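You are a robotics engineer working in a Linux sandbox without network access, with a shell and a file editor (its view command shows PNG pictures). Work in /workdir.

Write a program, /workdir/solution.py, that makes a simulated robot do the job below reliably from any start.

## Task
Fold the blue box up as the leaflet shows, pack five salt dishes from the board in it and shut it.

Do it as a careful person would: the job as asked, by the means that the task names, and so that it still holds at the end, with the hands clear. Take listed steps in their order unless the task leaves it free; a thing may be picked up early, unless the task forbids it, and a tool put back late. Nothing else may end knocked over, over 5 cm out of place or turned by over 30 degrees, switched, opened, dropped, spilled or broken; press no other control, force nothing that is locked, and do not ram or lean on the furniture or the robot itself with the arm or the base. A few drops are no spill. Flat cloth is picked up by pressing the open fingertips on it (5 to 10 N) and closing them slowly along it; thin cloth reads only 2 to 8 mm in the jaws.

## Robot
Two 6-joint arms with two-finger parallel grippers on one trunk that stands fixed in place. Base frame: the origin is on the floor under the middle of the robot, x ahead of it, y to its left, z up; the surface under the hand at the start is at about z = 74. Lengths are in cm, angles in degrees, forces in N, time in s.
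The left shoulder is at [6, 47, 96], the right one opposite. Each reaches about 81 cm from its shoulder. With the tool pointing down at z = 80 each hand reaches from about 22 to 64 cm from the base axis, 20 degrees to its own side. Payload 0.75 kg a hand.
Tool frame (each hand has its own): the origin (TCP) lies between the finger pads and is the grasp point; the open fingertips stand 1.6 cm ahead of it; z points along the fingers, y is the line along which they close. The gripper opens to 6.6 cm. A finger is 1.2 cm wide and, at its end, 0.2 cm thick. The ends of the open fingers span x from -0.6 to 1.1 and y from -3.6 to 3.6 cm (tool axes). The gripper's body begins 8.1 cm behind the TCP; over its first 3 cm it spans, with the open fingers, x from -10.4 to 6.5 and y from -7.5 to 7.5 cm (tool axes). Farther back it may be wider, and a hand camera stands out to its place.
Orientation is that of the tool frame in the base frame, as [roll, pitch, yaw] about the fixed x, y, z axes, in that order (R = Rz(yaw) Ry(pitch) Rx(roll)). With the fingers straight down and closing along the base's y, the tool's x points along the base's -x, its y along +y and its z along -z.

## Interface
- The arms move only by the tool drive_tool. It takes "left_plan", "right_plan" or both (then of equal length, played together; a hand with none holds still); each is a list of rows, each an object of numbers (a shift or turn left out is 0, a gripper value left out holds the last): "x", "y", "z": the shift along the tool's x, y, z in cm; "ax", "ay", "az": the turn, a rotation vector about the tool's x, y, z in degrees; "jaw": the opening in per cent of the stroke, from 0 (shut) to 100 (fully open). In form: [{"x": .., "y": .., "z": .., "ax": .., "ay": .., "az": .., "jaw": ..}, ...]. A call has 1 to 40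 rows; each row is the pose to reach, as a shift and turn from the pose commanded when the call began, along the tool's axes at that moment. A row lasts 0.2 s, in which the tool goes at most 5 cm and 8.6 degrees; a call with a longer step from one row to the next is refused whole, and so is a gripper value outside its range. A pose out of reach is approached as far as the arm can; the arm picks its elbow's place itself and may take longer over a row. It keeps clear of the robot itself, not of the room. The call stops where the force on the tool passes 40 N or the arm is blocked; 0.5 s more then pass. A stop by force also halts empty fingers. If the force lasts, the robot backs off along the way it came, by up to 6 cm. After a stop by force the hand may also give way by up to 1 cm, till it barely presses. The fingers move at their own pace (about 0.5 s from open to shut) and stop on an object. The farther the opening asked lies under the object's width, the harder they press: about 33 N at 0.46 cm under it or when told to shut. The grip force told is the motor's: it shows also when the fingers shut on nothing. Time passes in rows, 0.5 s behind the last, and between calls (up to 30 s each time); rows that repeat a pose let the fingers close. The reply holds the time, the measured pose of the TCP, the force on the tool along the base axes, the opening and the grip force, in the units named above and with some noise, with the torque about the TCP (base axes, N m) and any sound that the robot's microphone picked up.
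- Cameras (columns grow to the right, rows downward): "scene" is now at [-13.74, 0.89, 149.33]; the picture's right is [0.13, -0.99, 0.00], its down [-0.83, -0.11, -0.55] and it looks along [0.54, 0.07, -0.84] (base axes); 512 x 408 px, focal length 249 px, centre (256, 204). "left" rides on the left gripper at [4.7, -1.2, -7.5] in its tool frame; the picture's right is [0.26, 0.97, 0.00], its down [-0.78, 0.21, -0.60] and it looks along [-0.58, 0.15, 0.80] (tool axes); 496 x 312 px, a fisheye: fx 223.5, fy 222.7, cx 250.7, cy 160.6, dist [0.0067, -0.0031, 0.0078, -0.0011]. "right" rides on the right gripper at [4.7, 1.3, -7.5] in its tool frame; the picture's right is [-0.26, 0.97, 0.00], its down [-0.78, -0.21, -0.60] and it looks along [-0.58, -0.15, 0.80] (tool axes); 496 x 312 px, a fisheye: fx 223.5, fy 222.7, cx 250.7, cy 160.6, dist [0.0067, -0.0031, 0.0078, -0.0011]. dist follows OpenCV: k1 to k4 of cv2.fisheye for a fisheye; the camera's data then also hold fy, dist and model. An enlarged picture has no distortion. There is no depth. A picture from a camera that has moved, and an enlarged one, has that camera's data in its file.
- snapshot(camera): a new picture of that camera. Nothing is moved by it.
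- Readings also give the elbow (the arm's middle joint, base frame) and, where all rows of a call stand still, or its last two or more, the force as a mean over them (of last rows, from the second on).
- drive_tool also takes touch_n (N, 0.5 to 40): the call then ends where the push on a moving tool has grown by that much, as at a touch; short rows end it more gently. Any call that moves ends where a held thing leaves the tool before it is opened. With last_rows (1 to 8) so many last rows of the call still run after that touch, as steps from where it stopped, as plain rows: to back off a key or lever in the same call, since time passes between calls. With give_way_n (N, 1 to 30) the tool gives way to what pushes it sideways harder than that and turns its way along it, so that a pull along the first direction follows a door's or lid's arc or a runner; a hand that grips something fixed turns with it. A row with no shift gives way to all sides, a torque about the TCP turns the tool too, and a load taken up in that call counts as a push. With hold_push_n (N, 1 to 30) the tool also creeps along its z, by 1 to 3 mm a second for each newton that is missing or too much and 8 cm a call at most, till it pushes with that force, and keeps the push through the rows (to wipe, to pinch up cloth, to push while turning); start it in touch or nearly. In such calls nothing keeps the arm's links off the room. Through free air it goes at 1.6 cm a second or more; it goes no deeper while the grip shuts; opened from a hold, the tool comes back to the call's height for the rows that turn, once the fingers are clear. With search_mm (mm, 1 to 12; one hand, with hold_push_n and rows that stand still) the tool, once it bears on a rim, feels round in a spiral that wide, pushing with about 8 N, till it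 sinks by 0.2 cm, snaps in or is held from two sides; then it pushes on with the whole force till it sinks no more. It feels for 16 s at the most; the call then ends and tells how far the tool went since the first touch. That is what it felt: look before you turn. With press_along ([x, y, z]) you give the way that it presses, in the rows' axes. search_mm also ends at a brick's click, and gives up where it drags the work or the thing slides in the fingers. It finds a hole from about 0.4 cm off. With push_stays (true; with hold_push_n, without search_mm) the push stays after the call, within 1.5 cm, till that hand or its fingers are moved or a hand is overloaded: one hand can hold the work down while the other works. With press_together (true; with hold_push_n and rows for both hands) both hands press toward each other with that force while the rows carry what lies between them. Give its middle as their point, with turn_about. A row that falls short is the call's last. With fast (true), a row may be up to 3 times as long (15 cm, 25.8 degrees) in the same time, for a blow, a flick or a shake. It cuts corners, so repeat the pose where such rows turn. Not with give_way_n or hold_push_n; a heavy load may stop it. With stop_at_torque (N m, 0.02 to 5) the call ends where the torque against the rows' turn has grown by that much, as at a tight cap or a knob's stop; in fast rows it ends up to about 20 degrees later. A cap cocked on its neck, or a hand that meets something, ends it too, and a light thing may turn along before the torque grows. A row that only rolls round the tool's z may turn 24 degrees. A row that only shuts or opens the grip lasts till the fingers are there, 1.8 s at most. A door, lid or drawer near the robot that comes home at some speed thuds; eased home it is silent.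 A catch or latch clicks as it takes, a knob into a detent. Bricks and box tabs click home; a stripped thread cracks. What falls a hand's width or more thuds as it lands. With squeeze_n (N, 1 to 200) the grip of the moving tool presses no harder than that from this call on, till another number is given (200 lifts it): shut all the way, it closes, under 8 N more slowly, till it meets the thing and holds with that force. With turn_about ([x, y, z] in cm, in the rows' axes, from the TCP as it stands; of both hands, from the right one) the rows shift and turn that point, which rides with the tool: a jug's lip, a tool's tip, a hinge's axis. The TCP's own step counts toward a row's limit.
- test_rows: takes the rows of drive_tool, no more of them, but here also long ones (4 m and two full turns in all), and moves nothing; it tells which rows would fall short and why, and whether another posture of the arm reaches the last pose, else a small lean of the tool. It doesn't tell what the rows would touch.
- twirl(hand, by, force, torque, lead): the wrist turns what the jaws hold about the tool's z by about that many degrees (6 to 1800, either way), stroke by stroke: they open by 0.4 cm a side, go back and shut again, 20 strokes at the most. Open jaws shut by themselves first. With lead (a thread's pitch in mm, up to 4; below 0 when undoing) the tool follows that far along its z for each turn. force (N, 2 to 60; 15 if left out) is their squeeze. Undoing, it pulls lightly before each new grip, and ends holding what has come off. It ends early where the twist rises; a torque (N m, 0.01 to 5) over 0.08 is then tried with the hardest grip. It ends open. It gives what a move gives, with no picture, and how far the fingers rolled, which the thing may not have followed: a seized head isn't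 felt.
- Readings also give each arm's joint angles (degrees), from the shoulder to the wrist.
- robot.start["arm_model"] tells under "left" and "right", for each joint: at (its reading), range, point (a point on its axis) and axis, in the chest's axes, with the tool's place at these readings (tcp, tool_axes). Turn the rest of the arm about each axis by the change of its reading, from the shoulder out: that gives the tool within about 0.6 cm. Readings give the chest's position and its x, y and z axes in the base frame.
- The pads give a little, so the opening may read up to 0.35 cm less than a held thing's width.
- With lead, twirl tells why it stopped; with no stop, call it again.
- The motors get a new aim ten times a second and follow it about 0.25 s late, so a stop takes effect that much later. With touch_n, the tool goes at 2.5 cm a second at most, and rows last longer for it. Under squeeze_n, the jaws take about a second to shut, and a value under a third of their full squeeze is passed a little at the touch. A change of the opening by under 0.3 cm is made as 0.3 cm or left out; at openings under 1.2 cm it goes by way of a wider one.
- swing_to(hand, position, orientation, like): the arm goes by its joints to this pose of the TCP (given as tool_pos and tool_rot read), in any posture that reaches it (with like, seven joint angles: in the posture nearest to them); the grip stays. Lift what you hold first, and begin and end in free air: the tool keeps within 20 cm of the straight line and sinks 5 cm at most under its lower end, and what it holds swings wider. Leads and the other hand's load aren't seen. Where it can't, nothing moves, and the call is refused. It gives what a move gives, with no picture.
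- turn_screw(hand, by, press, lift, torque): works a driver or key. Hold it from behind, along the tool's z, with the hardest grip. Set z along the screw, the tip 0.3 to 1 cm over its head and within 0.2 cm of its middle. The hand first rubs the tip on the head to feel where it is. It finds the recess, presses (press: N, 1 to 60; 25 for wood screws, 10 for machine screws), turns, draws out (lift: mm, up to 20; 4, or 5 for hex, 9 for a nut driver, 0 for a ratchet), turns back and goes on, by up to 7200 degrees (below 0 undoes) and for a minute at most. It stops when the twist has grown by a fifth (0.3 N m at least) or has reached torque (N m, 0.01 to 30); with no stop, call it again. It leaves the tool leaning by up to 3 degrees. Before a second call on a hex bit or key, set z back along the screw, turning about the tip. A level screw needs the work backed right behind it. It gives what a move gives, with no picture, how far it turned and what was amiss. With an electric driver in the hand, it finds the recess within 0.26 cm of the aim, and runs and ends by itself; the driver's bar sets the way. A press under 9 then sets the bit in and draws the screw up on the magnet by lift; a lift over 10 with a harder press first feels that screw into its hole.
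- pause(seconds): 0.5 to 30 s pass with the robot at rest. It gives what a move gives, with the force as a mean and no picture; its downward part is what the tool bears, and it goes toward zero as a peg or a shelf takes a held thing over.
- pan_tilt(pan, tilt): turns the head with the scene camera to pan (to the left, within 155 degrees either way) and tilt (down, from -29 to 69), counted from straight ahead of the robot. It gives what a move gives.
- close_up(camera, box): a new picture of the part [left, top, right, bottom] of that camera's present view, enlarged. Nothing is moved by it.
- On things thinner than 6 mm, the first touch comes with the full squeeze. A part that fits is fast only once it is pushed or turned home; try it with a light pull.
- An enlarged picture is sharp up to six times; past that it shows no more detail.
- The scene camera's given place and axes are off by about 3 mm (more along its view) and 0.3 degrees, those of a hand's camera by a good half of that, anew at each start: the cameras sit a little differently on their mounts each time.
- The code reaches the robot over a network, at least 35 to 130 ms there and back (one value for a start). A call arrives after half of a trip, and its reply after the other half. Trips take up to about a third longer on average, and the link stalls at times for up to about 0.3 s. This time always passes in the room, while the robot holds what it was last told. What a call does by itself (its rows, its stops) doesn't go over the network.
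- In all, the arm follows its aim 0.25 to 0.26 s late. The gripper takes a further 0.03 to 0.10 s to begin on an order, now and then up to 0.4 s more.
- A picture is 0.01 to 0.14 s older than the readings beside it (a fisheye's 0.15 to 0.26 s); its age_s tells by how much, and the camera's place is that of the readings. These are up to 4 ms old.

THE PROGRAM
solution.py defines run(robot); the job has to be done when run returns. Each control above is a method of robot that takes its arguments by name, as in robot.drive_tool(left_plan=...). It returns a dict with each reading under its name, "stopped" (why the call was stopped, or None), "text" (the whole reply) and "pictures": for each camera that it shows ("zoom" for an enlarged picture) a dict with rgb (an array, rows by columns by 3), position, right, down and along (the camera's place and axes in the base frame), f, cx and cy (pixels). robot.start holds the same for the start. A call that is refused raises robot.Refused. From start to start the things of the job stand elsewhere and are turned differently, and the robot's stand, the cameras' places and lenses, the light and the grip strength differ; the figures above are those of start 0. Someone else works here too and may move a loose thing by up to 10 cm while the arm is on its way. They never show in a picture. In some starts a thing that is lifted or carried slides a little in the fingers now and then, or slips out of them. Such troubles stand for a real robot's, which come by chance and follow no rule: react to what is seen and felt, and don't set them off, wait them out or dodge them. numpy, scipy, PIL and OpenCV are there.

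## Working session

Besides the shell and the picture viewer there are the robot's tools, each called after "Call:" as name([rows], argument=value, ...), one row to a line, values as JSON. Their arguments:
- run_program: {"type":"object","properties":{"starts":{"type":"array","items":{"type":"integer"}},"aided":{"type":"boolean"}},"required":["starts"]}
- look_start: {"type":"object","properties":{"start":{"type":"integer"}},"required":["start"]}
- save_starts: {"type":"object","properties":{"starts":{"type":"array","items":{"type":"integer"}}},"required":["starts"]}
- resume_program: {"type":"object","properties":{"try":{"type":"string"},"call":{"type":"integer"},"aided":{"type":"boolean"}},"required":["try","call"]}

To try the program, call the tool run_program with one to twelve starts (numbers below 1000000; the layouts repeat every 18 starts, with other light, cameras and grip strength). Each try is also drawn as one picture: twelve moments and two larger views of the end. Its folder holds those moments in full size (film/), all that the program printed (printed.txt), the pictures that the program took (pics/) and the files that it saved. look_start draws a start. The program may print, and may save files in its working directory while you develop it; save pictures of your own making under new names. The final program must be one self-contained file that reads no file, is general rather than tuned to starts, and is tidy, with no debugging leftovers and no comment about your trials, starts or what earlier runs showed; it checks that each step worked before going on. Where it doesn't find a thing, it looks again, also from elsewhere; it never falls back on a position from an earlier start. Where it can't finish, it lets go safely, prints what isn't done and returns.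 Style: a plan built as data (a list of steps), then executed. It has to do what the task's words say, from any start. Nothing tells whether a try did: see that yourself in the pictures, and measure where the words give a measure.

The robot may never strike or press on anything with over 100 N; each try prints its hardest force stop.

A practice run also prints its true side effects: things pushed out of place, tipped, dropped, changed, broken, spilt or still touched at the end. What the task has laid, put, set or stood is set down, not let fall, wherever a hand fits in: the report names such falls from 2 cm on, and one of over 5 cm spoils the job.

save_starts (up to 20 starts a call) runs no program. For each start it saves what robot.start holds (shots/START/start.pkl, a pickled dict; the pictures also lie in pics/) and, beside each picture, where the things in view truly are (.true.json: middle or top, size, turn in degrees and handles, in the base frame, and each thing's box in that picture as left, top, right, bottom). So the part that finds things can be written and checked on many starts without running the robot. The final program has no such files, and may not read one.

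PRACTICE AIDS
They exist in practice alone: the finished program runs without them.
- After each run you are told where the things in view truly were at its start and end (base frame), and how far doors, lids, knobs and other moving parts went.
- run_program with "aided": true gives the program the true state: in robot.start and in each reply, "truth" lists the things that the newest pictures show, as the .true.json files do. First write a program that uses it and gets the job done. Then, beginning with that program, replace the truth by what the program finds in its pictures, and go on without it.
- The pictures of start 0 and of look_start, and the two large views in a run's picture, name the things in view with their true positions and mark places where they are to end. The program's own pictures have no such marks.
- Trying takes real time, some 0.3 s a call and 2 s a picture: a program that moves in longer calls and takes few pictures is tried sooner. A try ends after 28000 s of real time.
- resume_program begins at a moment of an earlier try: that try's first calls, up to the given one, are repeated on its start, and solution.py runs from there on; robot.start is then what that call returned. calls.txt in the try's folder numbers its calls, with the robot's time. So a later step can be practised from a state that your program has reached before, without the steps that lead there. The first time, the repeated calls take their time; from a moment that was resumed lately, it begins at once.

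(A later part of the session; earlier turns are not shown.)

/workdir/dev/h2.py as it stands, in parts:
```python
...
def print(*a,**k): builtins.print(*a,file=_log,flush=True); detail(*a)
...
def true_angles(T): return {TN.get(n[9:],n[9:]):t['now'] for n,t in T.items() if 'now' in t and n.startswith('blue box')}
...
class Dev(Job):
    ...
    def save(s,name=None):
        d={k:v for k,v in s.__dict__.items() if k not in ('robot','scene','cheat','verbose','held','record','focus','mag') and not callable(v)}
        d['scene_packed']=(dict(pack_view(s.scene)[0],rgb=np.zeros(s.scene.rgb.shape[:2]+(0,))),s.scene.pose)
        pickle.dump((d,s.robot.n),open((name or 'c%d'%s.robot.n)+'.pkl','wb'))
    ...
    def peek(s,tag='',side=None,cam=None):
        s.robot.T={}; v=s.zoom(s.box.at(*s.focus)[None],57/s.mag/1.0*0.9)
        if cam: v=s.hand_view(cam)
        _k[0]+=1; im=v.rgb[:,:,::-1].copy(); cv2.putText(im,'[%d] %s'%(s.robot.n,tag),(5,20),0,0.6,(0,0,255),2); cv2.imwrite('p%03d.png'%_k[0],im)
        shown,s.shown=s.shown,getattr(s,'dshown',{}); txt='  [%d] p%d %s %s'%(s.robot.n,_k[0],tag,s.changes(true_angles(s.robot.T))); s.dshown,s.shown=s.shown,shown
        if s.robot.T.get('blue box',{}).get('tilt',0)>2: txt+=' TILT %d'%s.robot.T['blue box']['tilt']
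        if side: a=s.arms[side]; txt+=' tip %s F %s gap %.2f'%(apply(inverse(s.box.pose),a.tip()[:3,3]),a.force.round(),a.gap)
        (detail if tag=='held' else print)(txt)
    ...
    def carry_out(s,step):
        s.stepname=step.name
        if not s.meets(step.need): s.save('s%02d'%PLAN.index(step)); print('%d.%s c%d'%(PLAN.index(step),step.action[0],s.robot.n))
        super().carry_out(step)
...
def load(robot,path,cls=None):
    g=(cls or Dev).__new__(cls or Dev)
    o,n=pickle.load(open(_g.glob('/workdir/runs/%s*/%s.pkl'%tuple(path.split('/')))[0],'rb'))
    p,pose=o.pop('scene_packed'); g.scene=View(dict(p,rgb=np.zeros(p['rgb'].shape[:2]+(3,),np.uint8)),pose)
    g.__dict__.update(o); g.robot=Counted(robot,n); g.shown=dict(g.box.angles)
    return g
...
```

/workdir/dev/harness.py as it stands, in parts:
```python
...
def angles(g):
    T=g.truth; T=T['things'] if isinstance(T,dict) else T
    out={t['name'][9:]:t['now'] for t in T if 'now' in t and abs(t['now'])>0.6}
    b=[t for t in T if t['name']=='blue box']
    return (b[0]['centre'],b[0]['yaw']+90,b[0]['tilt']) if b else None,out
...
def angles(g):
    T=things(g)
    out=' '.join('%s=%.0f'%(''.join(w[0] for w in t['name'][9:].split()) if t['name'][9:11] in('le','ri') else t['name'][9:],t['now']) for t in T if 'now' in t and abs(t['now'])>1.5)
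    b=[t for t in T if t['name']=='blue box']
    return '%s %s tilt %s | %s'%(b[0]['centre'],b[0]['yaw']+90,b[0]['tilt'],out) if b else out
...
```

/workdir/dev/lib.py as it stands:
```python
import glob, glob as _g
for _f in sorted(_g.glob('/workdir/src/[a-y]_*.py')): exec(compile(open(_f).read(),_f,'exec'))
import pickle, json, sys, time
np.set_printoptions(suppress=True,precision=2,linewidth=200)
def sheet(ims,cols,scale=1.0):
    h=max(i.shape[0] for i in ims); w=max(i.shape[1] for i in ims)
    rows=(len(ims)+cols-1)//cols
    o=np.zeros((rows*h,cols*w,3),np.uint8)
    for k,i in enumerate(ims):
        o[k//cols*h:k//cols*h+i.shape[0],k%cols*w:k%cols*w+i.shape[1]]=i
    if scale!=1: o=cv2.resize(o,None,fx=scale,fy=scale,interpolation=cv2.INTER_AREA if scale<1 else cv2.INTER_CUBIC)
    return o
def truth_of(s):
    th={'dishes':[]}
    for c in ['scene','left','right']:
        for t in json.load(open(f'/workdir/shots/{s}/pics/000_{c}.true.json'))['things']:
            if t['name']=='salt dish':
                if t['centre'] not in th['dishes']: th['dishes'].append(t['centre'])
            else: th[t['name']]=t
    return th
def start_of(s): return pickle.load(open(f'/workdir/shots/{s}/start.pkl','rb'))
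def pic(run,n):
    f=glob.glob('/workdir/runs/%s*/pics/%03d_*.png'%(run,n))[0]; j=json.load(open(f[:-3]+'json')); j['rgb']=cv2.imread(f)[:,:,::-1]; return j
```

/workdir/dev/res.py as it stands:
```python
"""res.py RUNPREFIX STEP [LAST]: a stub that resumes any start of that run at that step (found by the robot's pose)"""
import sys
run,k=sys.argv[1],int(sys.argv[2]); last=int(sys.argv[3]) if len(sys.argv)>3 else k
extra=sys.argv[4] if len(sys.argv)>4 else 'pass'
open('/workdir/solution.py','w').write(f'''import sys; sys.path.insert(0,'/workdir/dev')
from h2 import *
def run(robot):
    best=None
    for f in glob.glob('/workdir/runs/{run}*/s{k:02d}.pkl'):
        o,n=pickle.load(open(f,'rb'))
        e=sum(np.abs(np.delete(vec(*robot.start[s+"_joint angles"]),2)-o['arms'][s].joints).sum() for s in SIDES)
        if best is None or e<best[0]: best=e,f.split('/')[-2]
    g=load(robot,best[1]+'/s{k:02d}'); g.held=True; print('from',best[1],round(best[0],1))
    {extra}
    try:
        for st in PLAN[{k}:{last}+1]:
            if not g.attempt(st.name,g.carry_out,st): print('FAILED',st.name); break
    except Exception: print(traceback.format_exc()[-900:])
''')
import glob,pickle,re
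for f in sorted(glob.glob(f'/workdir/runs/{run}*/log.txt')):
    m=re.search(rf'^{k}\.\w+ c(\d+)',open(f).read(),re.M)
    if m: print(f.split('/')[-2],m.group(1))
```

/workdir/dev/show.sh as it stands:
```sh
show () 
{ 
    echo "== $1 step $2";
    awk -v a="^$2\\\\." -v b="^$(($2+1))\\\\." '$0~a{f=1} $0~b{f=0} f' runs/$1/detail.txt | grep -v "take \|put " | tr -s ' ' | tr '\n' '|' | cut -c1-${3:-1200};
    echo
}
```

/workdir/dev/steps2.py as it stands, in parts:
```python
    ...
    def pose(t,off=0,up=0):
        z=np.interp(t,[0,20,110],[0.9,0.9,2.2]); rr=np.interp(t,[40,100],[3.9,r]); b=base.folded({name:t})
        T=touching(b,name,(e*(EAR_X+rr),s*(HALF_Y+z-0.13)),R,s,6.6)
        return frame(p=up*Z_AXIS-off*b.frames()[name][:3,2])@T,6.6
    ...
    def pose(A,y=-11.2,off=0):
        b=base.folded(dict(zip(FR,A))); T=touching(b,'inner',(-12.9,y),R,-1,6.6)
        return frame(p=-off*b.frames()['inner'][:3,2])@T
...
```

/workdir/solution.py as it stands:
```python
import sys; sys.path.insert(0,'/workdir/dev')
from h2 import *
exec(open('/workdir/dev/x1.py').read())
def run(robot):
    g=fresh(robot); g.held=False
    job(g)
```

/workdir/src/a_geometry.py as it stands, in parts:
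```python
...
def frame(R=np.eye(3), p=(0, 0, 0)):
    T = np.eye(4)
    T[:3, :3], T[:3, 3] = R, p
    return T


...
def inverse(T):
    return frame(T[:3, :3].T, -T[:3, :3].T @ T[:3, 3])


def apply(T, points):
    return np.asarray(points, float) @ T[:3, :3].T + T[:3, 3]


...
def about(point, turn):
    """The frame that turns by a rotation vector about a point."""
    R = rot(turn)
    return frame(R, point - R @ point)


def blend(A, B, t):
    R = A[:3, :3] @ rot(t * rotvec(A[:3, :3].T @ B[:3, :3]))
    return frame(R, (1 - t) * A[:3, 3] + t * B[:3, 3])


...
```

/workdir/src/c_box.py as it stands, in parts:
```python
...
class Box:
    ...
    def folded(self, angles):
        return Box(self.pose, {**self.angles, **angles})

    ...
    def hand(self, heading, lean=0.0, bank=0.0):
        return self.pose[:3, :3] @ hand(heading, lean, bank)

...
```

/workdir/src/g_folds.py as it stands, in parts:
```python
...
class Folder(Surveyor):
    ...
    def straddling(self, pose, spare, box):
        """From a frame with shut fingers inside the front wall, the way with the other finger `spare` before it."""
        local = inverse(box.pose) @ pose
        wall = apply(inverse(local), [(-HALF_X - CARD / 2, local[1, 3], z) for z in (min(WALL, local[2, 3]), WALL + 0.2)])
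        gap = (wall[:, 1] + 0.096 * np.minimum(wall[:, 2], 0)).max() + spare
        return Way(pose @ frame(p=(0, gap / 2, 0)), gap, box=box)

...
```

```bash
cd /workdir; python3 dev/res.py 102 12 12 'g.mag=5; g.focus=(-6,-5,2); PLAN[12]=PLAN[12]._replace(tries=0)'; sed -n 301,352p runs/102_start52/calls.txt | cut -c1-150; source dev/show.sh; show 102_start41 12 1500; show 102_start46 11; show 102_start46 12; show 102_start49 11;  show 102_start49 12
```

```text
102_start36 333
102_start37 275
102_start38 324
102_start39 313
102_start40 283
102_start41 300
102_start42 301
102_start44 314
102_start46 333
102_start47 294
102_start49 296
102_start52 301
301 670.6 s snapshot
302 677.0 s drive_tool
303 679.4 s drive_tool
304 679.4 s close_up
305 681.4 s drive_tool
306 682.3 s drive_tool
307 684.2 s drive_tool
308 689.4 s drive_tool
309 689.5 s close_up
310 691.4 s drive_tool
311 692.2 s drive_tool
312 697.7 s drive_tool
313 698.7 s drive_tool
314 699.5 s drive_tool
315 700.2 s drive_tool
316 701.0 s drive_tool
317 703.4 s drive_tool
318 705.3 s drive_tool
319 707.3 s drive_tool
320 709.3 s drive_tool
321 710.6 s drive_tool
322 711.4 s drive_tool
323 712.3 s drive_tool
324 713.1 s drive_tool
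325 715.4 s drive_tool
326 717.4 s drive_tool
327 719.4 s drive_tool
328 721.4 s drive_tool
329 722.8 s drive_tool
330 723.6 s drive_tool
331 726.0 s drive_tool
332 727.9 s drive_tool
333 729.9 s drive_tool
334 731.9 s drive_tool
335 733.2 s drive_tool
336 734.0 s drive_tool
337 734.8 s drive_tool
338 735.5 s drive_tool
339 737.9 s drive_tool
340 739.9 s drive_tool
341 741.9 s drive_tool
342 743.9 s drive_tool
343 745.9 s drive_tool
344 747.1 s drive_tool
345 749.0 s drive_tool
346 750.1 s drive_tool
347 752.3 s drive_tool
348 752.4 s close_up
349 753.5 s pause
350 753.5 s snapshot
351 754.6 s pause
352 754.7 s snapshot
== 102_start41 step 12
12.roll_front c300| right roll 1.5 [-8.0, 5]| left holder 0.9 [3.5, [4.5, 6.0], -50, 36]| [303] lid=0| NOTE 342 r6 r held| [349] top=56 inner=38 ERR inner 20/38 top 75/56| right roll 1.5 [-8.0, 5]| left holder 1.0 [6.6, [4.5, 9.0], 0, 12]| NOTE 363 r1 r force| NOTE 365 r2 r force| [406] (34.7 -12.6 4) ERR inner 18/39| right roll 1.5 [-8.0, 5]| [408] ERR inner 18/39 top 76/55| [453] (32.7 -12.5 -2) inner=41 ERR inner 33/41| right slide 1.5 [0, 0]| [457] front=45| right roll 1.2 [-8.0, 5]| left holder 1.1 [6.6, [4.5, 9.0], 0, 12]| NOTE 477 r1 r force| NOTE 479 r2 r force| NOTE 483 r2 r force| [522] (32.7 -14.5 -2) ERR inner 37/44| trouble the right hand has no room for its work|Could not roll the inner wall into its slots: the right hand has no room for its work.|Not done: roll the inner wall into its slots; start the back wall's crease; raise the back wall; fold the lid's right wing; fold the lid's left wing; fold the lid's flap; pack dish 1; pack dish 2; pack dish 3; pack dish 4; pack dish 5; shut the lid|cpu 60 of 81|

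== 102_start46 step 11
11.raise_front c304| right under_flap 1.3 [-12.4, 24, 10, -24]| left holder 1.3 [6.6, [4.5, 6.0], -25, 36]| [311] lid=6 lw=10| [321] (35.6 -17.2 -2) front=34 lid=0 lw=1| right under_flap 1.2 [-12.4, 24, 10, -24]| [333] front=44 inner=-6|

== 102_start46 step 12
12.roll_front c333| right roll 1.1 [-6, -5]| left holder 0.2 [3.5, [4.5, 9.0], -25, 36]| [341] (33.9 -14.7 -9) lbe=81| trouble the box keeps moving| right slide 1.5 [0, 0]| [345] (33.6 -14.3 -10) | right roll 1.3 [-8.0, 5]| left holder 0.4 [3.5, [4.5, 9.0], -25, 30]| [359] (35.3 -18.1 -0) | NOTE 361 r24 r force| NOTE 363 r10 r force| NOTE 365 r13 r force| trouble the right hand meets too much force| [373] (36.7 -17.3 5) front=52 top=40 inner=2 lbe=85 ERR inner 101/2 top 109/40 front 87/52|

== 102_start49 step 11
11.raise_front c267| right under_flap 1.3 [-12.4, 24, 10, -24]| left holder 1.5 [6.6, [4.5, 4.5], -25, 30]| [284] (35.1 -13.8 3) front=32| right under_flap 1.3 [-12.4, 24, 10, -24]| [296] (34.8 -13.5 1) front=42 ls=89|

== 102_start49 step 12
12.roll_front c296| right roll 0.6 [-6, -5]| left holder 0.4 [3.5, [4.5, 6.0], -50, 42]| [299] inner=-8| NOTE 315 click, click| [321] front=89 top=80 inner=98 lfe=90|
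```

Call:
resume_program(try="102_start52", call=301, aided=true)

```text
start 52: the program ran to its end; ended at 723 s after 36 calls; force stops 0; side effects: gift box is still touched; gift box back is still touched; picture: runs/103_start52/film.png
truly, at the start (base frame, cm): blue box middle [32.9, -14.2, 74.1], turned -103.0 degrees; salt dish middle [33.7, 20.9, 76.4], turned -93.0 degrees; blue box inside top [33.1, -14.3, 74.3], turned -103.0 degrees; salt dish middle [41.7, 20.5, 76.4], turned -93.0 degrees; salt dish middle [45.3, 12.7, 76.4], turned -93.0 degrees; salt dish middle [37.3, 13.1, 76.4], turned -93.0 degrees; salt dish middle [49.7, 20.0, 76.4], turned -93.0 degrees; blue box left side middle [36.3, 0.5, 74.1], turned to 0.0 degrees (shut 90.0, open 0.0); blue box back wall middle [40.9, -16.0, 74.1], turned to -0.0 degrees (shut 90.0, open 0.0); blue box front wall middle [25.0, -12.4, 74.1], turned to -0.0 degrees (shut 90.0, open 0.0); blue box wall top middle [22.8, -11.9, 74.1], turned to -0.0 degrees (shut 90.0, open 0.0); blue box left back ear middle [44.1, -1.3, 74.1], turned to 0.0 degrees (shut 90.0, open 0.0); blue box left front ear middle [28.2, 2.3, 74.1], turned to 0.0 degrees (shut 90.0, open 0.0); blue box inner wall middle [20.6, -11.4, 74.1], turned to 0.0 degrees (shut 90.0, open 0.0); board middle [41.5, 16.7, 74.6], turned -93.0 degrees; blue box lid middle [48.3, -17.7, 74.1], turned to -0.0 degrees (shut 90.0, open 0.0)
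truly, at the end (base frame, cm): blue box middle [34.0, -10.6, 74.1], turned -86.0 degrees; salt dish middle [33.7, 20.9, 76.4], turned -93.0 degrees; blue box inside top [34.2, -10.6, 74.3], turned -86.0 degrees; salt dish middle [41.7, 20.5, 76.4], turned -93.0 degrees; salt dish middle [45.3, 12.7, 76.4], turned -93.0 degrees; salt dish middle [37.3, 13.1, 76.4], turned -93.0 degrees; salt dish middle [49.7, 20.0, 76.4], turned -93.0 degrees; blue box left back ear middle [39.3, 0.7, 76.1], turned to 85.4 degrees (shut 90.0, open 0.0); blue box back wall middle [42.1, -10.1, 74.1], turned to 0.2 degrees (shut 90.0, open 0.0); blue box left side middle [33.1, 2.5, 76.1], turned to 90.3 degrees (shut 90.0, open 0.0); blue box wall top middle [28.2, -11.0, 78.1], turned to 79.6 degrees (shut 90.0, open 0.0); blue box inner wall middle [28.6, -11.0, 76.3], turned to 99.2 degrees (shut 90.0, open 0.0); blue box right side middle [34.9, -23.7, 76.1], turned to 91.8 degrees (shut 90.0, open 0.0); blue box front wall middle [27.9, -11.0, 76.1], turned to 89.3 degrees (shut 90.0, open 0.0); blue box lid middle [49.7, -9.6, 74.2], turned to -0.1 degrees (shut 90.0, open 0.0); blue box left lid wing middle [49.0, 4.5, 74.2], turned to 1.0 degrees (shut 90.0, open 0.0)
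truly, parts that move: blue box left side turns from 90 (shut) to 0 (open) degrees: 0 at the start, -0.1 to 160.3 on the way, 90.3 at the end; blue box back wall turns from 90 (shut) to 0 (open) degrees: -0 at the start, -0.6 to 10 on the way, 0.2 at the end; blue box front wall turns from 90 (shut) to 0 (open) degrees: -0 at the start, -0 to 90.7 on the way, 89.3 at the end; blue box wall top turns from 90 (shut) to 0 (open) degrees: -0 at the start, -0 to 98.7 on the way, 79.6 at the end; blue box left back ear turns from 90 (shut) to 0 (open) degrees: 0 at the start, -78 to 146.1 on the way, 85.4 at the end; blue box left front ear turns from 90 (shut) to 0 (open) degrees: 0 at the start, -78.1 to 146.3 on the way, 89.5 at the end; blue box inner wall turns from 90 (shut) to 0 (open) degrees: 0 at the start, 0 to 108.6 on the way, 99.2 at the end; blue box lid turns from 90 (shut) to 0 (open) degrees: -0 at the start, -0.1 to 0.3 on the way, -0.1 at the end
```

Call:
resume_program(try="102_start41", call=300, aided=true)

```text
start 41: the program ran to its end; ended at 780 s after 78 calls; force stops 1, the hardest at 40 N; side effects: none; picture: runs/104_start41/film.png
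truly, at the start (base frame, cm): blue box middle [34.4, -12.7, 74.1], turned -69.0 degrees; salt dish middle [37.8, 14.0, 76.4], turned -90.0 degrees; blue box inside top [34.6, -12.6, 74.3], turned -69.0 degrees; salt dish middle [41.8, 21.5, 76.4], turned -90.0 degrees; salt dish middle [49.8, 21.5, 76.4], turned -90.0 degrees; salt dish middle [45.8, 13.9, 76.4], turned -90.0 degrees; salt dish middle [33.8, 21.6, 76.4], turned -90.0 degrees; board middle [41.8, 17.7, 74.6], turned -90.0 degrees; blue box back wall middle [42.0, -9.7, 74.1], turned to -0.0 degrees (shut 90.0, open 0.0); blue box front wall middle [26.9, -15.7, 74.1], turned to -0.0 degrees (shut 90.0, open 0.0); blue box left side middle [28.9, 1.4, 74.1], turned to 0.0 degrees (shut 90.0, open 0.0); blue box wall top middle [24.7, -16.5, 74.1], turned to -0.0 degrees (shut 90.0, open 0.0); blue box left back ear middle [36.4, 4.3, 74.1], turned to 0.0 degrees (shut 90.0, open 0.0); blue box inner wall middle [22.7, -17.3, 74.1], turned to 0.0 degrees (shut 90.0, open 0.0); blue box lid middle [49.1, -7.0, 74.1], turned to -0.0 degrees (shut 90.0, open 0.0); blue box left front ear middle [21.2, -1.7, 74.1], turned to 0.0 degrees (shut 90.0, open 0.0)
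truly, at the end (base frame, cm): blue box middle [35.2, -13.6, 74.1], turned -83.0 degrees; salt dish middle [37.8, 14.0, 76.4], turned -90.0 degrees; blue box inside top [35.3, -13.6, 74.3], turned -83.0 degrees; salt dish middle [41.8, 21.5, 76.4], turned -90.0 degrees; salt dish middle [49.8, 21.5, 76.4], turned -90.0 degrees; salt dish middle [45.8, 13.9, 76.4], turned -90.0 degrees; salt dish middle [33.8, 21.6, 76.4], turned -90.0 degrees; blue box left back ear middle [39.8, -2.0, 76.0], turned to 84.6 degrees (shut 90.0, open 0.0); blue box back wall middle [43.2, -12.6, 74.2], turned to 0.0 degrees (shut 90.0, open 0.0); blue box left side middle [33.5, -0.6, 76.1], turned to 91.5 degrees (shut 90.0, open 0.0); blue box inner wall middle [28.5, -14.5, 78.9], turned to 39.0 degrees (shut 90.0, open 0.0); blue box left front ear middle [28.0, -3.8, 76.0], turned to 88.0 degrees (shut 90.0, open 0.0); blue box right front ear middle [30.7, -24.9, 76.0], turned to 88.8 degrees (shut 90.0, open 0.0); blue box lid middle [50.8, -11.6, 74.2], turned to -0.0 degrees (shut 90.0, open 0.0); blue box front wall middle [27.9, -14.5, 75.7], turned to 52.4 degrees (shut 90.0, open 0.0); blue box wall top middle [26.8, -14.7, 77.6], turned to 56.0 degrees (shut 90.0, open 0.0)
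truly, parts that move: blue box back wall turns from 90 (shut) to 0 (open) degrees: -0 at the start, -0.7 to 11.2 on the way, 0 at the end; blue box front wall turns from 90 (shut) to 0 (open) degrees: -0 at the start, -0 to 90.9 on the way, 52.4 at the end; blue box left side turns from 90 (shut) to 0 (open) degrees: 0 at the start, -0.1 to 157.6 on the way, 91.5 at the end; blue box wall top turns from 90 (shut) to 0 (open) degrees: -0 at the start, -0 to 99.2 on the way, 56 at the end; blue box left back ear turns from 90 (shut) to 0 (open) degrees: 0 at the start, -69.2 to 144.6 on the way, 84.6 at the end; blue box inner wall turns from 90 (shut) to 0 (open) degrees: 0 at the start, 0 to 68.4 on the way, 39 at the end; blue box lid turns from 90 (shut) to 0 (open) degrees: -0 at the start, -0.1 to 2.7 on the way, -0 at the end; blue box left front ear turns from 90 (shut) to 0 (open) degrees: 0 at the start, -69.3 to 147.3 on the way, 88 at the end
```

```bash
cd /workdir; ls runs | tail -4; for r in 103_start52 104_start41; do echo == $r; cut -c1-170 runs/$r/detail.txt | head -70; done
```

```text
102_start49
102_start52
103_start52
104_start41
== 103_start52
from 102_start52 0.7
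12.roll_front c301
   right roll 1.0 [-8.0, 5]
   left holder 0.9 [3.5, [4.5, 6.0], -50, 36]
  [317] p1 held front=88 top=98 inner=55 ls=90 lbe=85 rs=92 rfe=90 rbe=89 tip [-5.33 -8.02  1.91] F [-6. -6.  9.] gap 3.75
  [319] p2 held top=89 inner=68 tip [-5.36 -8.03  1.97] F [16. 10.  1.] gap 2.78
  [321] p3 held top=82 inner=78 tip [-5.49 -8.03  1.98] F [15.  8. -0.] gap 2.51
  [323] p4 held top=76 inner=88 lfe=90 tip [-5.64 -8.03  2.02] F [ 6.  0. 13.] gap 2.27
  [325] p5 held top=70 inner=101 rfe=92 tip [-5.81 -8.03  2.07] F [ 8.  2. 15.] gap 1.97
  [327] p6 held inner=109 tip [-6.06 -8.04  2.09] F [ 9.  3. 19.] gap 1.54
  [329] p7 held rfe=90 tip [-5.8  -8.12  1.92] F [11.  8.  1.] gap 0.86
  NOTE 330  click, click
  [331] p8 held top=80 inner=101 tip [-6.17 -7.99  1.7 ] F [-8. -6.  8.] gap 1.86
  [337] front=89 top=80 inner=99 lfe=90 rs=92
== 104_start41
from 102_start41 0.7
12.roll_front c300
   right slide 1.5 [0, 0]
  [304] rs=92 rbe=90
  [310] p1 held front=50 rs=92 rfe=89 rbe=90 tip [ -1.71 -14.49   1.57] F [11.  7. -7.] gap 0.22
  [312] (36.2 -14.6 7) 
   right roll 1.5 [-8.0, 5]
   left holder 0.9 [3.5, [4.5, 6.0], -50, 36]
  [327] p2 held front=88 top=99 inner=52 ls=92 lbe=85 tip [-5.3  -8.16  1.88] F [-6. -4.  9.] gap 3.83
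  [329] p3 held inner=58 tip [-5.48 -8.2   1.88] F [14.  8. -3.] gap 2.93
  [331] p4 held  tip [-5.6  -8.16  1.88] F [16.  9. -4.] gap 2.88
  [333] p5 held top=96 tip [-5.68 -8.17  1.88] F [ 3. -3. 13.] gap 2.87
  [335] p6 held inner=62 tip [-5.71 -8.17  1.88] F [ 3. -2. 14.] gap 2.86
  [340] p7 held inner=55 tip [-5.55 -8.18  1.76] F [-10.  -6.   7.] gap 3.72
  [342] p8 held top=91 inner=65 tip [-5.63 -8.18  1.97] F [14.  8. -7.] gap 2.81
  [344] p9 held  tip [-5.67 -8.17  1.87] F [12.  4. 10.] gap 2.80
  [346] p10 held  tip [-5.71 -8.17  1.87] F [11.  4. 10.] gap 2.80
  [351] p11 held inner=55 tip [-5.43 -8.12  1.91] F [-11.  -6.   8.] gap 3.76
  [353] p12 held front=91 inner=66 rfe=94 tip [-5.65 -8.14  2.06] F [10.  5.  0.] gap 2.66
  [355] p13 held rfe=91 tip [-5.66 -8.14  2.05] F [13.  3. 16.] gap 2.64
  [357] p14 held  tip [-5.68 -8.14  2.05] F [13.  3. 16.] gap 2.63
  [360] p15 held front=88 inner=57 tip [-5.39 -8.06  1.87] F [-12.  -7.   7.] gap 3.89
  [362] p16 held front=91 inner=65 tip [-5.62 -8.07  1.95] F [10.  5. 13.] gap 2.80
  [364] p17 held inner=67 tip [-5.65 -8.06  2.05] F [12.  6. -5.] gap 2.64
  [366] p18 held  tip [-5.67 -8.06  2.03] F [13.  4. 15.] gap 2.63
  [368] p19 held  tip [-5.68 -8.06  2.04] F [12.  3. 13.] gap 2.62
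  NOTE 369 r6 r held
  [376] top=56 inner=39 ERR inner 6/39 top 89/56
Could not roll the inner wall into its slots: it does not stay as it should.
FAILED roll the inner wall into its slots
```

```bash
cd /workdir; cat dev/sheet.py; python3 dev/sheet.py 104 2,3,4,6,8,9
```

```text
exec(open('/workdir/dev/lib.py').read())
import glob
run=sorted(glob.glob('/workdir/runs/*'))[-1] if len(sys.argv)<2 or sys.argv[1]=='-' else '/workdir/runs/'+sys.argv[1]
f=sorted(glob.glob(run+'/p[0-9]*.png'))
if len(sys.argv)>2: f=[run+'/p%03d.png'%int(i) for i in sys.argv[2].split(',')]
if not f: cv2.imwrite('/workdir/v/a.png',np.zeros((8,8,3),np.uint8))
if f: cv2.imwrite('/workdir/v/a.png',sheet([cv2.imread(x) for x in f],4 if len(f)>6 else 3,0.75 if len(f)>6 else 0.9))
print(run)[ WARN:0@0.824] global loadsave.cpp:275 findDecoder imread_('/workdir/runs/104/p002.png'): can't open/read file: check file path/integrity
[ WARN:0@0.824] global loadsave.cpp:275 findDecoder imread_('/workdir/runs/104/p003.png'): can't open/read file: check file path/integrity
[ WARN:0@0.824] global loadsave.cpp:275 findDecoder imread_('/workdir/runs/104/p004.png'): can't open/read file: check file path/integrity
[ WARN:0@0.824] global loadsave.cpp:275 findDecoder imread_('/workdir/runs/104/p006.png'): can't open/read file: check file path/integrity
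[ WARN:0@0.824] global loadsave.cpp:275 findDecoder imread_('/workdir/runs/104/p008.png'): can't open/read file: check file path/integrity
[ WARN:0@0.824] global loadsave.cpp:275 findDecoder imread_('/workdir/runs/104/p009.png'): can't open/read file: check file path/integrity
Traceback (most recent call last):
  File "/workdir/dev/sheet.py", line 7, in <module>
    if f: cv2.imwrite('/workdir/v/a.png',sheet([cv2.imread(x) for x in f],4 if len(f)>6 else 3,0.75 if len(f)>6 else 0.9))
                                         ~~~~~^^^^^^^^^^^^^^^^^^^^^^^^^^^^^^^^^^^^^^^^^^^^^^^^^^^^^^^^^^^^^^^^^^^^^^^^^^^
  File "<string>", line 6, in sheet
  File "<string>", line 6, in <genexpr>
AttributeError: 'NoneType' object has no attribute 'shape'
```

```bash
cd /workdir; python3 dev/sheet.py 104_start41 2,4,9 && cp v/a.png v/b.png && python3 dev/sheet.py 103_start52 1,3,6 && python3 -c "
import cv2,numpy as np
a=cv2.imread('v/b.png');b=cv2.imread('v/a.png');cv2.imwrite('v/a.png',np.vstack([a,b]));print(a.shape)"
```

```text
/workdir/runs/104_start41
/workdir/runs/103_start52
(367, 1382, 3)
```

View /workdir/v/a.png

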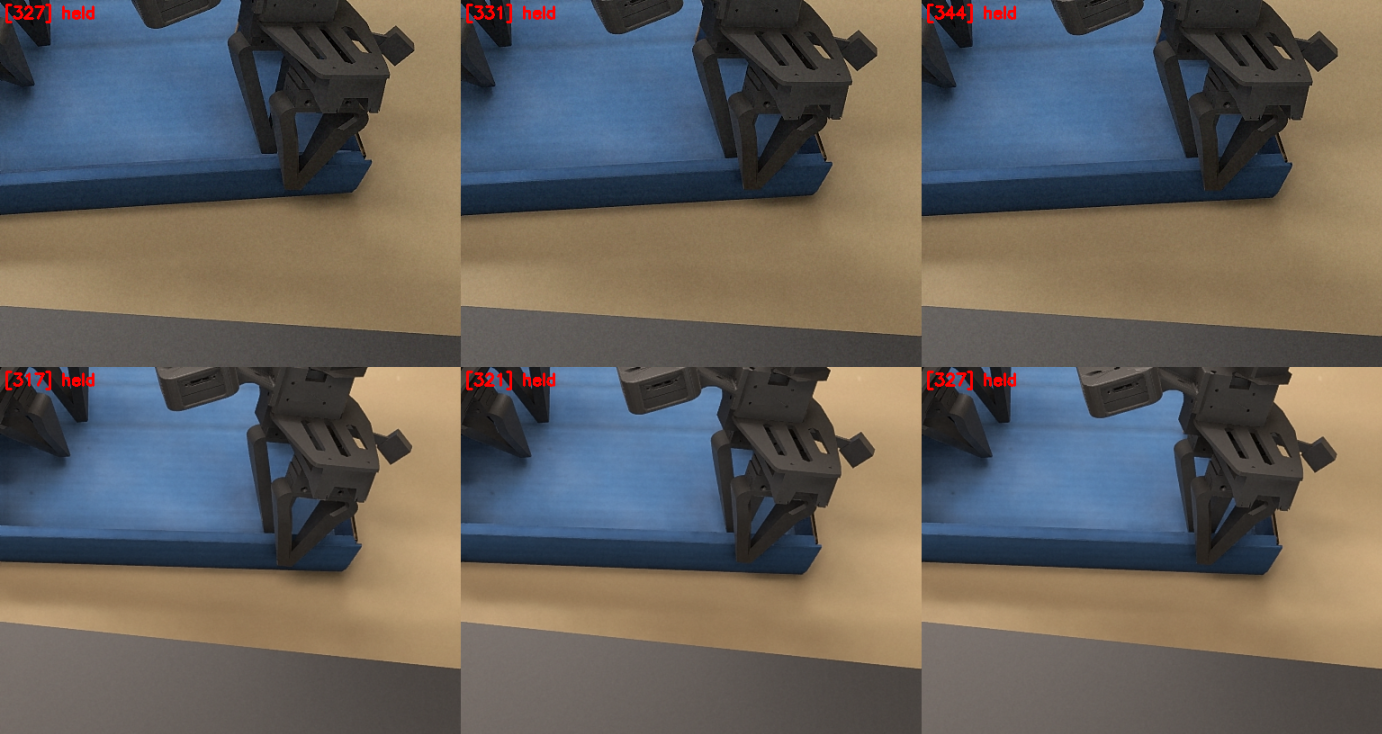

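```bash
cd /workdir; cat > solution.py <<'EOF'
import sys; sys.path.insert(0,'/workdir/dev')
from h2 import *
class Stop(Exception): pass
class X(Dev):
    def check(s,side):
        s.peek('held',side=side)
        if s.arms['right'].gap>3 and s.box.angles['front']>30 and s.holding['left']:
            s.save('wide'); print('saved',s.robot.n); raise Stop
def run(robot):
    g=load(robot,'102_start41/s12',X); g.mag=5; g.focus=(-6,-5,2)
    try: g.carry_out(PLAN[12])
    except Stop: pass
    arm=g.arms['right']
    g.go('right',[Way(arm.tip(arm.goal),0.0)],mode=PRESSING,dwell=3); print(g.robot.last['right_grip_force'], arm.gap)
EOF
grep -h "left holder" runs/102*/detail.txt | wc -l; for r in runs/102_*; do echo $r $(sed -n '/^12\./,/^13\./p' $r/detail.txt | head -3 | tr -s ' ' | tr '\n' '|'); done
```

```text
64
runs/102_start36 12.roll_front c333| right roll 1.5 [-8.0, 5]| left holder 0.6 [6.6, [4.5, 7.5], -25, 36]|
runs/102_start37 12.roll_front c275| right roll 1.5 [-8.0, 5]| left holder 0.8 [3.5, [4.5, 6.0], -50, 36]|
runs/102_start38 12.roll_front c324| right roll 1.5 [-8.0, 5]| left holder 0.9 [3.5, [4.5, 6.0], -50, 36]|
runs/102_start39 12.roll_front c313| right roll 1.5 [-8.0, 5]| left holder 0.7 [6.6, [4.5, 7.5], -25, 36]|
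runs/102_start40 12.roll_front c283| right roll 1.5 [-8.0, 5]| left holder 0.5 [6.6, [4.5, 9.0], -25, 30]|
runs/102_start41 12.roll_front c300| right roll 1.5 [-8.0, 5]| left holder 0.9 [3.5, [4.5, 6.0], -50, 36]|
runs/102_start42 12.roll_front c301| right roll 1.5 [-8.0, 5]| left holder 0.6 [6.6, [4.5, 7.5], -25, 36]|
runs/102_start44 12.roll_front c314| right roll 1.5 [-8.0, 5]| left holder 0.8 [3.5, [4.5, 6.0], -50, 36]|
runs/102_start46 12.roll_front c333| right roll 1.1 [-6, -5]| left holder 0.2 [3.5, [4.5, 9.0], -25, 36]|
runs/102_start47 12.roll_front c294| right roll 1.5 [-8.0, 5]| left holder 0.7 [3.5, [4.5, 6.0], -50, 36]|
runs/102_start49 12.roll_front c296| right roll 0.6 [-6, -5]| left holder 0.4 [3.5, [4.5, 6.0], -50, 42]|
runs/102_start52 12.roll_front c301| right roll 1.0 [-8.0, 5]| left holder 0.9 [3.5, [4.5, 6.0], -50, 36]|
```

Call:
resume_program(try="102_start41", call=300, aided=true)

```text
start 41: the program ran to its end; ended at 724 s after 28 calls; force stops 0; side effects: gift box is still touched; gift box front is still touched; gift box inner is still touched; gift box back is still touched; picture: runs/105_start41/film.png
truly, at the start (base frame, cm): blue box middle [34.4, -12.7, 74.1], turned -69.0 degrees; salt dish middle [37.8, 14.0, 76.4], turned -90.0 degrees; blue box inside top [34.6, -12.6, 74.3], turned -69.0 degrees; salt dish middle [41.8, 21.5, 76.4], turned -90.0 degrees; salt dish middle [49.8, 21.5, 76.4], turned -90.0 degrees; salt dish middle [45.8, 13.9, 76.4], turned -90.0 degrees; salt dish middle [33.8, 21.6, 76.4], turned -90.0 degrees; board middle [41.8, 17.7, 74.6], turned -90.0 degrees; blue box back wall middle [42.0, -9.7, 74.1], turned to -0.0 degrees (shut 90.0, open 0.0); blue box front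 wall middle [26.9, -15.7, 74.1], turned to -0.0 degrees (shut 90.0, open 0.0); blue box left side middle [28.9, 1.4, 74.1], turned to 0.0 degrees (shut 90.0, open 0.0); blue box wall top middle [24.7, -16.5, 74.1], turned to -0.0 degrees (shut 90.0, open 0.0); blue box left back ear middle [36.4, 4.3, 74.1], turned to 0.0 degrees (shut 90.0, open 0.0); blue box inner wall middle [22.7, -17.3, 74.1], turned to 0.0 degrees (shut 90.0, open 0.0); blue box lid middle [49.1, -7.0, 74.1], turned to -0.0 degrees (shut 90.0, open 0.0); blue box left front ear middle [21.2, -1.7, 74.1], turned to 0.0 degrees (shut 90.0, open 0.0)
truly, at the end (base frame, cm): blue box middle [35.3, -13.9, 74.1], turned -82.0 degrees; salt dish middle [37.8, 14.0, 76.4], turned -90.0 degrees; blue box inside top [35.5, -13.9, 74.3], turned -82.0 degrees; salt dish middle [41.8, 21.5, 76.4], turned -90.0 degrees; salt dish middle [49.8, 21.5, 76.4], turned -90.0 degrees; salt dish middle [45.8, 13.9, 76.4], turned -90.0 degrees; salt dish middle [33.8, 21.6, 76.4], turned -90.0 degrees; blue box right front ear middle [31.0, -25.3, 76.0], turned to 89.7 degrees (shut 90.0, open 0.0); blue box left back ear middle [39.7, -2.3, 76.0], turned to 84.7 degrees (shut 90.0, open 0.0); blue box right side middle [37.1, -26.9, 76.1], turned to 92.0 degrees (shut 90.0, open 0.0); blue box back wall middle [43.3, -12.8, 74.1], turned to 0.1 degrees (shut 90.0, open 0.0); blue box wall top middle [29.6, -14.7, 78.0], turned to 96.4 degrees (shut 90.0, open 0.0); blue box inner wall middle [30.7, -14.6, 76.2], turned to 57.8 degrees (shut 90.0, open 0.0); blue box front wall middle [29.2, -14.8, 76.1], turned to 90.3 degrees (shut 90.0, open 0.0); blue box left side middle [33.5, -0.9, 76.1], turned to 91.1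 degrees (shut 90.0, open 0.0); blue box right back ear middle [42.6, -23.8, 76.0], turned to 89.4 degrees (shut 90.0, open 0.0)
truly, parts that move: blue box back wall turns from 90 (shut) to 0 (open) degrees: -0 at the start, -0.6 to 0.1 on the way, 0.1 at the end; blue box front wall turns from 90 (shut) to 0 (open) degrees: -0 at the start, -0 to 90.9 on the way, 90.3 at the end; blue box left side turns from 90 (shut) to 0 (open) degrees: 0 at the start, 0 to 91.1 on the way, 91.1 at the end; blue box wall top turns from 90 (shut) to 0 (open) degrees: -0 at the start, -0 to 98.9 on the way, 96.4 at the end; blue box left back ear turns from 90 (shut) to 0 (open) degrees: 0 at the start, 0 to 84.7 on the way, 84.7 at the end; blue box inner wall turns from 90 (shut) to 0 (open) degrees: 0 at the start, 0 to 57.8 on the way, 57.8 at the end; blue box lid turns from 90 (shut) to 0 (open) degrees: -0 at the start, -0 to 0.5 on the way, 0.2 at the end; blue box left front ear turns from 90 (shut) to 0 (open) degrees: 0 at the start, 0 to 94 on the way, 89.7 at the end
```

```bash
cd /workdir; cat runs/105_start41/detail.txt; tail -5 runs/105_start41/calls.txt
cat > dev/pin.py <<'EOF'
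from h2 import *
def setup(robot,path='105_start41/wide'):
    g=load(robot,path); g.mag=5; g.focus=(-6,-5,2); g.held=False
    def rolled(x,z,bank,spare=0.0,y=-8.0,lean=5):
        box=g.box.folded(dict(zip(FLAP,(90,80,100))))
        return g.straddling(frame(box.hand(90,lean,bank),box.at(x,y,z)),spare,box)
    def rep(tag=''):
        g.robot.T={}; g.robot.snapshot(camera='scene'); A=true_angles(g.robot.T); a=g.arms['right']
        L=inverse(g.box.pose)@a.tip(); tips=apply(L,[(0,-a.gap/2,0),(0,a.gap/2,0)])
        print('%s f%.0f t%.0f i%.0f gap %.2f in(%.2f %.2f) out(%.2f %.2f) bank %.0f F %s %s'%(tag,A.get('front',-99),A.get('top',-99),A.get('inner',-99),a.gap,*tips[0,::2],*tips[1,::2],np.degrees(np.arctan2(L[2,1],-L[0,1])),(a.force@g.box.pose[:3,:3]).round(),g.heard))
    return g,rolled,rep
EOF
cat > solution.py <<'EOF'
import sys; sys.path.insert(0,'/workdir/dev')
from pin import *
def run(robot):
    g,rolled,rep=setup(robot); arm=g.arms['right']; g.heard=''
    rep('start')
    wide=arm.tip(arm.goal)
    g.go('right',[Way(wide,0.0)],mode=PRESSING,dwell=3); rep('shut'); print(g.robot.last['right_grip_force'])
    for k in range(3):
      for bank in (5,32):
        now=arm.tip(); L=inverse(g.box.pose)@now; b=np.degrees(np.arctan2(L[2,1],-L[0,1]))
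        outer=apply(now,(0,arm.gap/2,0))
        turn=about(outer,(bank-b)*g.box.pose[:3,1])
        g.go('right',[Way(turn@now,0.0)],speed=2,mode=PRESSING,dwell=3); rep('rock %d'%bank)
EOF
```

```text
12.roll_front c300
   right slide 1.5 [0, 0]
  [304] rs=92 rbe=90
  [310] p1 held front=50 lbe=85 rs=92 rfe=89 rbe=90 tip [ -1.76 -14.41   1.51] F [11.  7. -7.] gap 0.22
   right roll 1.5 [-8.0, 5]
   left holder 0.8 [3.5, [4.5, 6.0], -50, 36]
  [327] p2 held front=90 top=99 inner=50 ls=91 lfe=90 tip [-5.33 -8.16  1.79] F [-8. -5.  9.] gap 3.73
saved 327
21.5 2.98
324 719.8 s drive_tool
325 720.6 s drive_tool
326 721.8 s drive_tool
327 721.9 s close_up
328 723.7 s drive_tool
```

Call:
resume_program(try="105_start41", call=327, aided=true)

```text
start 41: the program crashed; ended at 724 s after 3 calls; force stops 0; side effects: gift box is still touched; gift box front is still touched; gift box inner is still touched; gift box back is still touched; picture: runs/106_start41/film.png
truly, at the start (base frame, cm): blue box middle [34.4, -12.7, 74.1], turned -69.0 degrees; salt dish middle [37.8, 14.0, 76.4], turned -90.0 degrees; blue box inside top [34.6, -12.6, 74.3], turned -69.0 degrees; salt dish middle [41.8, 21.5, 76.4], turned -90.0 degrees; salt dish middle [49.8, 21.5, 76.4], turned -90.0 degrees; salt dish middle [45.8, 13.9, 76.4], turned -90.0 degrees; salt dish middle [33.8, 21.6, 76.4], turned -90.0 degrees; board middle [41.8, 17.7, 74.6], turned -90.0 degrees; blue box back wall middle [42.0, -9.7, 74.1], turned to -0.0 degrees (shut 90.0, open 0.0); blue box front wall middle [26.9, -15.7, 74.1], turned to -0.0 degrees (shut 90.0, open 0.0); blue box left side middle [28.9, 1.4, 74.1], turned to 0.0 degrees (shut 90.0, open 0.0); blue box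 wall top middle [24.7, -16.5, 74.1], turned to -0.0 degrees (shut 90.0, open 0.0); blue box left back ear middle [36.4, 4.3, 74.1], turned to 0.0 degrees (shut 90.0, open 0.0); blue box inner wall middle [22.7, -17.3, 74.1], turned to 0.0 degrees (shut 90.0, open 0.0); blue box lid middle [49.1, -7.0, 74.1], turned to -0.0 degrees (shut 90.0, open 0.0); blue box left front ear middle [21.2, -1.7, 74.1], turned to 0.0 degrees (shut 90.0, open 0.0)
truly, at the end (base frame, cm): blue box middle [35.3, -13.9, 74.1], turned -82.0 degrees; salt dish middle [37.8, 14.0, 76.4], turned -90.0 degrees; blue box inside top [35.5, -13.9, 74.3], turned -82.0 degrees; salt dish middle [41.8, 21.5, 76.4], turned -90.0 degrees; salt dish middle [49.8, 21.5, 76.4], turned -90.0 degrees; salt dish middle [45.8, 13.9, 76.4], turned -90.0 degrees; salt dish middle [33.8, 21.6, 76.4], turned -90.0 degrees; blue box right front ear middle [31.0, -25.3, 76.0], turned to 89.8 degrees (shut 90.0, open 0.0); blue box left back ear middle [39.7, -2.3, 76.0], turned to 84.7 degrees (shut 90.0, open 0.0); blue box right side middle [37.1, -26.9, 76.1], turned to 92.0 degrees (shut 90.0, open 0.0); blue box back wall middle [43.3, -12.8, 74.1], turned to 0.1 degrees (shut 90.0, open 0.0); blue box wall top middle [29.6, -14.7, 78.0], turned to 95.9 degrees (shut 90.0, open 0.0); blue box inner wall middle [30.7, -14.6, 76.3], turned to 58.3 degrees (shut 90.0, open 0.0); blue box front wall middle [29.2, -14.8, 76.1], turned to 90.5 degrees (shut 90.0, open 0.0); blue box left side middle [33.5, -0.9, 76.1], turned to 91.1 degrees (shut 90.0, open 0.0); blue box right back ear middle [42.6, -23.8, 76.0], turned to 89.4 degrees (shut 90.0, open 0.0)
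truly, parts that move: blue box back wall turns from 90 (shut) to 0 (open) degrees: -0 at the start, -0.6 to 0.1 on the way, 0.1 at the end; blue box front wall turns from 90 (shut) to 0 (open) degrees: -0 at the start, -0 to 90.9 on the way, 90.5 at the end; blue box left side turns from 90 (shut) to 0 (open) degrees: 0 at the start, 0 to 91.1 on the way, 91.1 at the end; blue box wall top turns from 90 (shut) to 0 (open) degrees: -0 at the start, -0 to 98.9 on the way, 95.9 at the end; blue box left back ear turns from 90 (shut) to 0 (open) degrees: 0 at the start, 0 to 84.7 on the way, 84.7 at the end; blue box inner wall turns from 90 (shut) to 0 (open) degrees: 0 at the start, 0 to 58.3 on the way, 58.3 at the end; blue box lid turns from 90 (shut) to 0 (open) degrees: -0 at the start, -0 to 0.5 on the way, 0.2 at the end; blue box left front ear turns from 90 (shut) to 0 (open) degrees: 0 at the start, 0 to 94 on the way, 89.8 at the end
Traceback (most recent call last):
  File "solution.py", line 7, in run
    g.go('right',[Way(wide,0.0)],mode=PRESSING,dwell=3); rep('shut'); print(g.robot.last['right_grip_force'])
                                                                            ~~~~~~~~~~~~^^^^^^^^^^^^^^^^^^^^
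KeyError: 'right_grip_force'
```

```bash
cd /workdir; sed -i "s/; print(g.robot.last\['right_grip_force'\])//" solution.py; cat solution.py | tail -9
```

```text
    rep('start')
    wide=arm.tip(arm.goal)
    g.go('right',[Way(wide,0.0)],mode=PRESSING,dwell=3); rep('shut')
    for k in range(3):
      for bank in (5,32):
        now=arm.tip(); L=inverse(g.box.pose)@now; b=np.degrees(np.arctan2(L[2,1],-L[0,1]))
        outer=apply(now,(0,arm.gap/2,0))
        turn=about(outer,(bank-b)*g.box.pose[:3,1])
        g.go('right',[Way(turn@now,0.0)],speed=2,mode=PRESSING,dwell=3); rep('rock %d'%bank)
```

Call:
resume_program(try="105_start41", call=327, aided=true)

```text
start 41: the program ran to its end; ended at 742 s after 17 calls; force stops 0; side effects: gift box is still touched; gift box inner is still touched; gift box back is still touched; picture: runs/107_start41/film.png
truly, at the start (base frame, cm): blue box middle [34.4, -12.7, 74.1], turned -69.0 degrees; salt dish middle [37.8, 14.0, 76.4], turned -90.0 degrees; blue box inside top [34.6, -12.6, 74.3], turned -69.0 degrees; salt dish middle [41.8, 21.5, 76.4], turned -90.0 degrees; salt dish middle [49.8, 21.5, 76.4], turned -90.0 degrees; salt dish middle [45.8, 13.9, 76.4], turned -90.0 degrees; salt dish middle [33.8, 21.6, 76.4], turned -90.0 degrees; board middle [41.8, 17.7, 74.6], turned -90.0 degrees; blue box back wall middle [42.0, -9.7, 74.1], turned to -0.0 degrees (shut 90.0, open 0.0); blue box front wall middle [26.9, -15.7, 74.1], turned to -0.0 degrees (shut 90.0, open 0.0); blue box left side middle [28.9, 1.4, 74.1], turned to 0.0 degrees (shut 90.0, open 0.0); blue box wall top middle [24.7, -16.5, 74.1], turned to -0.0 degrees (shut 90.0, open 0.0); blue box left back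 ear middle [36.4, 4.3, 74.1], turned to 0.0 degrees (shut 90.0, open 0.0); blue box inner wall middle [22.7, -17.3, 74.1], turned to 0.0 degrees (shut 90.0, open 0.0); blue box lid middle [49.1, -7.0, 74.1], turned to -0.0 degrees (shut 90.0, open 0.0); blue box left front ear middle [21.2, -1.7, 74.1], turned to 0.0 degrees (shut 90.0, open 0.0)
truly, at the end (base frame, cm): blue box middle [35.3, -13.8, 74.1], turned -82.0 degrees; salt dish middle [37.8, 14.0, 76.4], turned -90.0 degrees; blue box inside top [35.4, -13.8, 74.3], turned -82.0 degrees; salt dish middle [41.8, 21.5, 76.4], turned -90.0 degrees; salt dish middle [49.8, 21.5, 76.4], turned -90.0 degrees; salt dish middle [45.8, 13.9, 76.4], turned -90.0 degrees; salt dish middle [33.8, 21.6, 76.4], turned -90.0 degrees; blue box right front ear middle [31.0, -25.2, 76.0], turned to 89.1 degrees (shut 90.0, open 0.0); blue box left back ear middle [39.7, -2.2, 76.0], turned to 84.6 degrees (shut 90.0, open 0.0); blue box back wall middle [43.3, -12.7, 74.1], turned to 0.1 degrees (shut 90.0, open 0.0); blue box right side middle [37.1, -26.8, 76.1], turned to 91.8 degrees (shut 90.0, open 0.0); blue box left side middle [33.4, -0.9, 76.1], turned to 91.0 degrees (shut 90.0, open 0.0); blue box inner wall middle [30.8, -14.5, 77.6], turned to 35.1 degrees (shut 90.0, open 0.0); blue box wall top middle [28.7, -14.8, 78.1], turned to 83.5 degrees (shut 90.0, open 0.0); blue box front wall middle [28.8, -14.8, 76.1], turned to 78.6 degrees (shut 90.0, open 0.0); blue box right back ear middle [42.6, -23.8, 76.0], turned to 89.4 degrees (shut 90.0, open 0.0)
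truly, parts that move: blue box back wall turns from 90 (shut) to 0 (open) degrees: -0 at the start, -0 to 0.2 on the way, 0.1 at the end; blue box front wall turns from 90 (shut) to 0 (open) degrees: -0 at the start, -0 to 90.8 on the way, 78.6 at the end; blue box left side turns from 90 (shut) to 0 (open) degrees: 0 at the start, 0 to 91.1 on the way, 91 at the end; blue box wall top turns from 90 (shut) to 0 (open) degrees: -0 at the start, -0 to 98.7 on the way, 83.5 at the end; blue box left back ear turns from 90 (shut) to 0 (open) degrees: 0 at the start, 0 to 84.7 on the way, 84.6 at the end; blue box inner wall turns from 90 (shut) to 0 (open) degrees: 0 at the start, 0 to 60.1 on the way, 35.1 at the end; blue box lid turns from 90 (shut) to 0 (open) degrees: -0 at the start, -0.1 to -0 on the way, -0 at the end; blue box left front ear turns from 90 (shut) to 0 (open) degrees: 0 at the start, 0 to 0 on the way, 0 at the end
```

```bash
cd /workdir; cat runs/107*/log.txt
```

```text
start f90 t99 i50 gap 3.73 in(-3.65 0.99) out(-7.01 2.60) bank 26 F [-9. -4.  9.] 
shut f90 t96 i58 gap 2.96 in(-4.18 1.21) out(-6.84 2.52) bank 26 F [-11.  -6.  11.] 
rock 5 f90 t96 i58 gap 1.70 in(-4.66 2.34) out(-6.35 2.49) bank 5 F [12.  7. -2.] 
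rock 32 f91 t94 i60 gap 2.54 in(-4.47 1.89) out(-6.62 3.24) bank 32 F [-16. -10.  23.] 
rock 5 f91 t94 i60 gap 1.31 in(-4.99 3.09) out(-6.30 3.21) bank 5 F [10.  7. -1.] 
rock 32 f90 t97 i57 gap 1.55 in(-5.02 2.98) out(-6.33 3.80) bank 32 F [-11.  -9.  22.] 
rock 5 f90 t90 i46 gap 1.14 in(-5.16 3.77) out(-6.30 3.87) bank 5 F [11.  7.  1.] 
  NOTE 341 r7 r held
rock 32 f79 t84 i35 gap 0.00 in(-5.69 4.03) out(-5.69 4.03) bank 31 F [-10.  -5.  20.] 
```

```bash
cd /workdir; cat > solution.py <<'EOF'
import sys; sys.path.insert(0,'/workdir/dev')
from pin import *
def run(robot):
    g,rolled,rep=setup(robot); arm=g.arms['right']; g.heard=''
    rep('start')
    wide=rolled(-3.75,0.45,24,0.3); shut=rolled(-5.4,0.8,36)
    print(wide.gap,shut.gap)
    g.go('right',[wide],speed=2,mode=PRESSING); rep('low')
    gaps=[STROKE]*2
    while len(gaps)<16 and gaps[-2]-arm.gap>0.04 and arm.gap>shut.gap:
        gaps.append(arm.gap)
        share=np.clip((wide.gap-arm.gap+0.4)/(wide.gap-shut.gap),0,1)
        g.go('right',[Way(blend(wide.pose,shut.pose,share),0.0)],speed=3,mode=PRESSING,dwell=6); rep('%.2f'%share)
EOF
```

```text
(no output)
```

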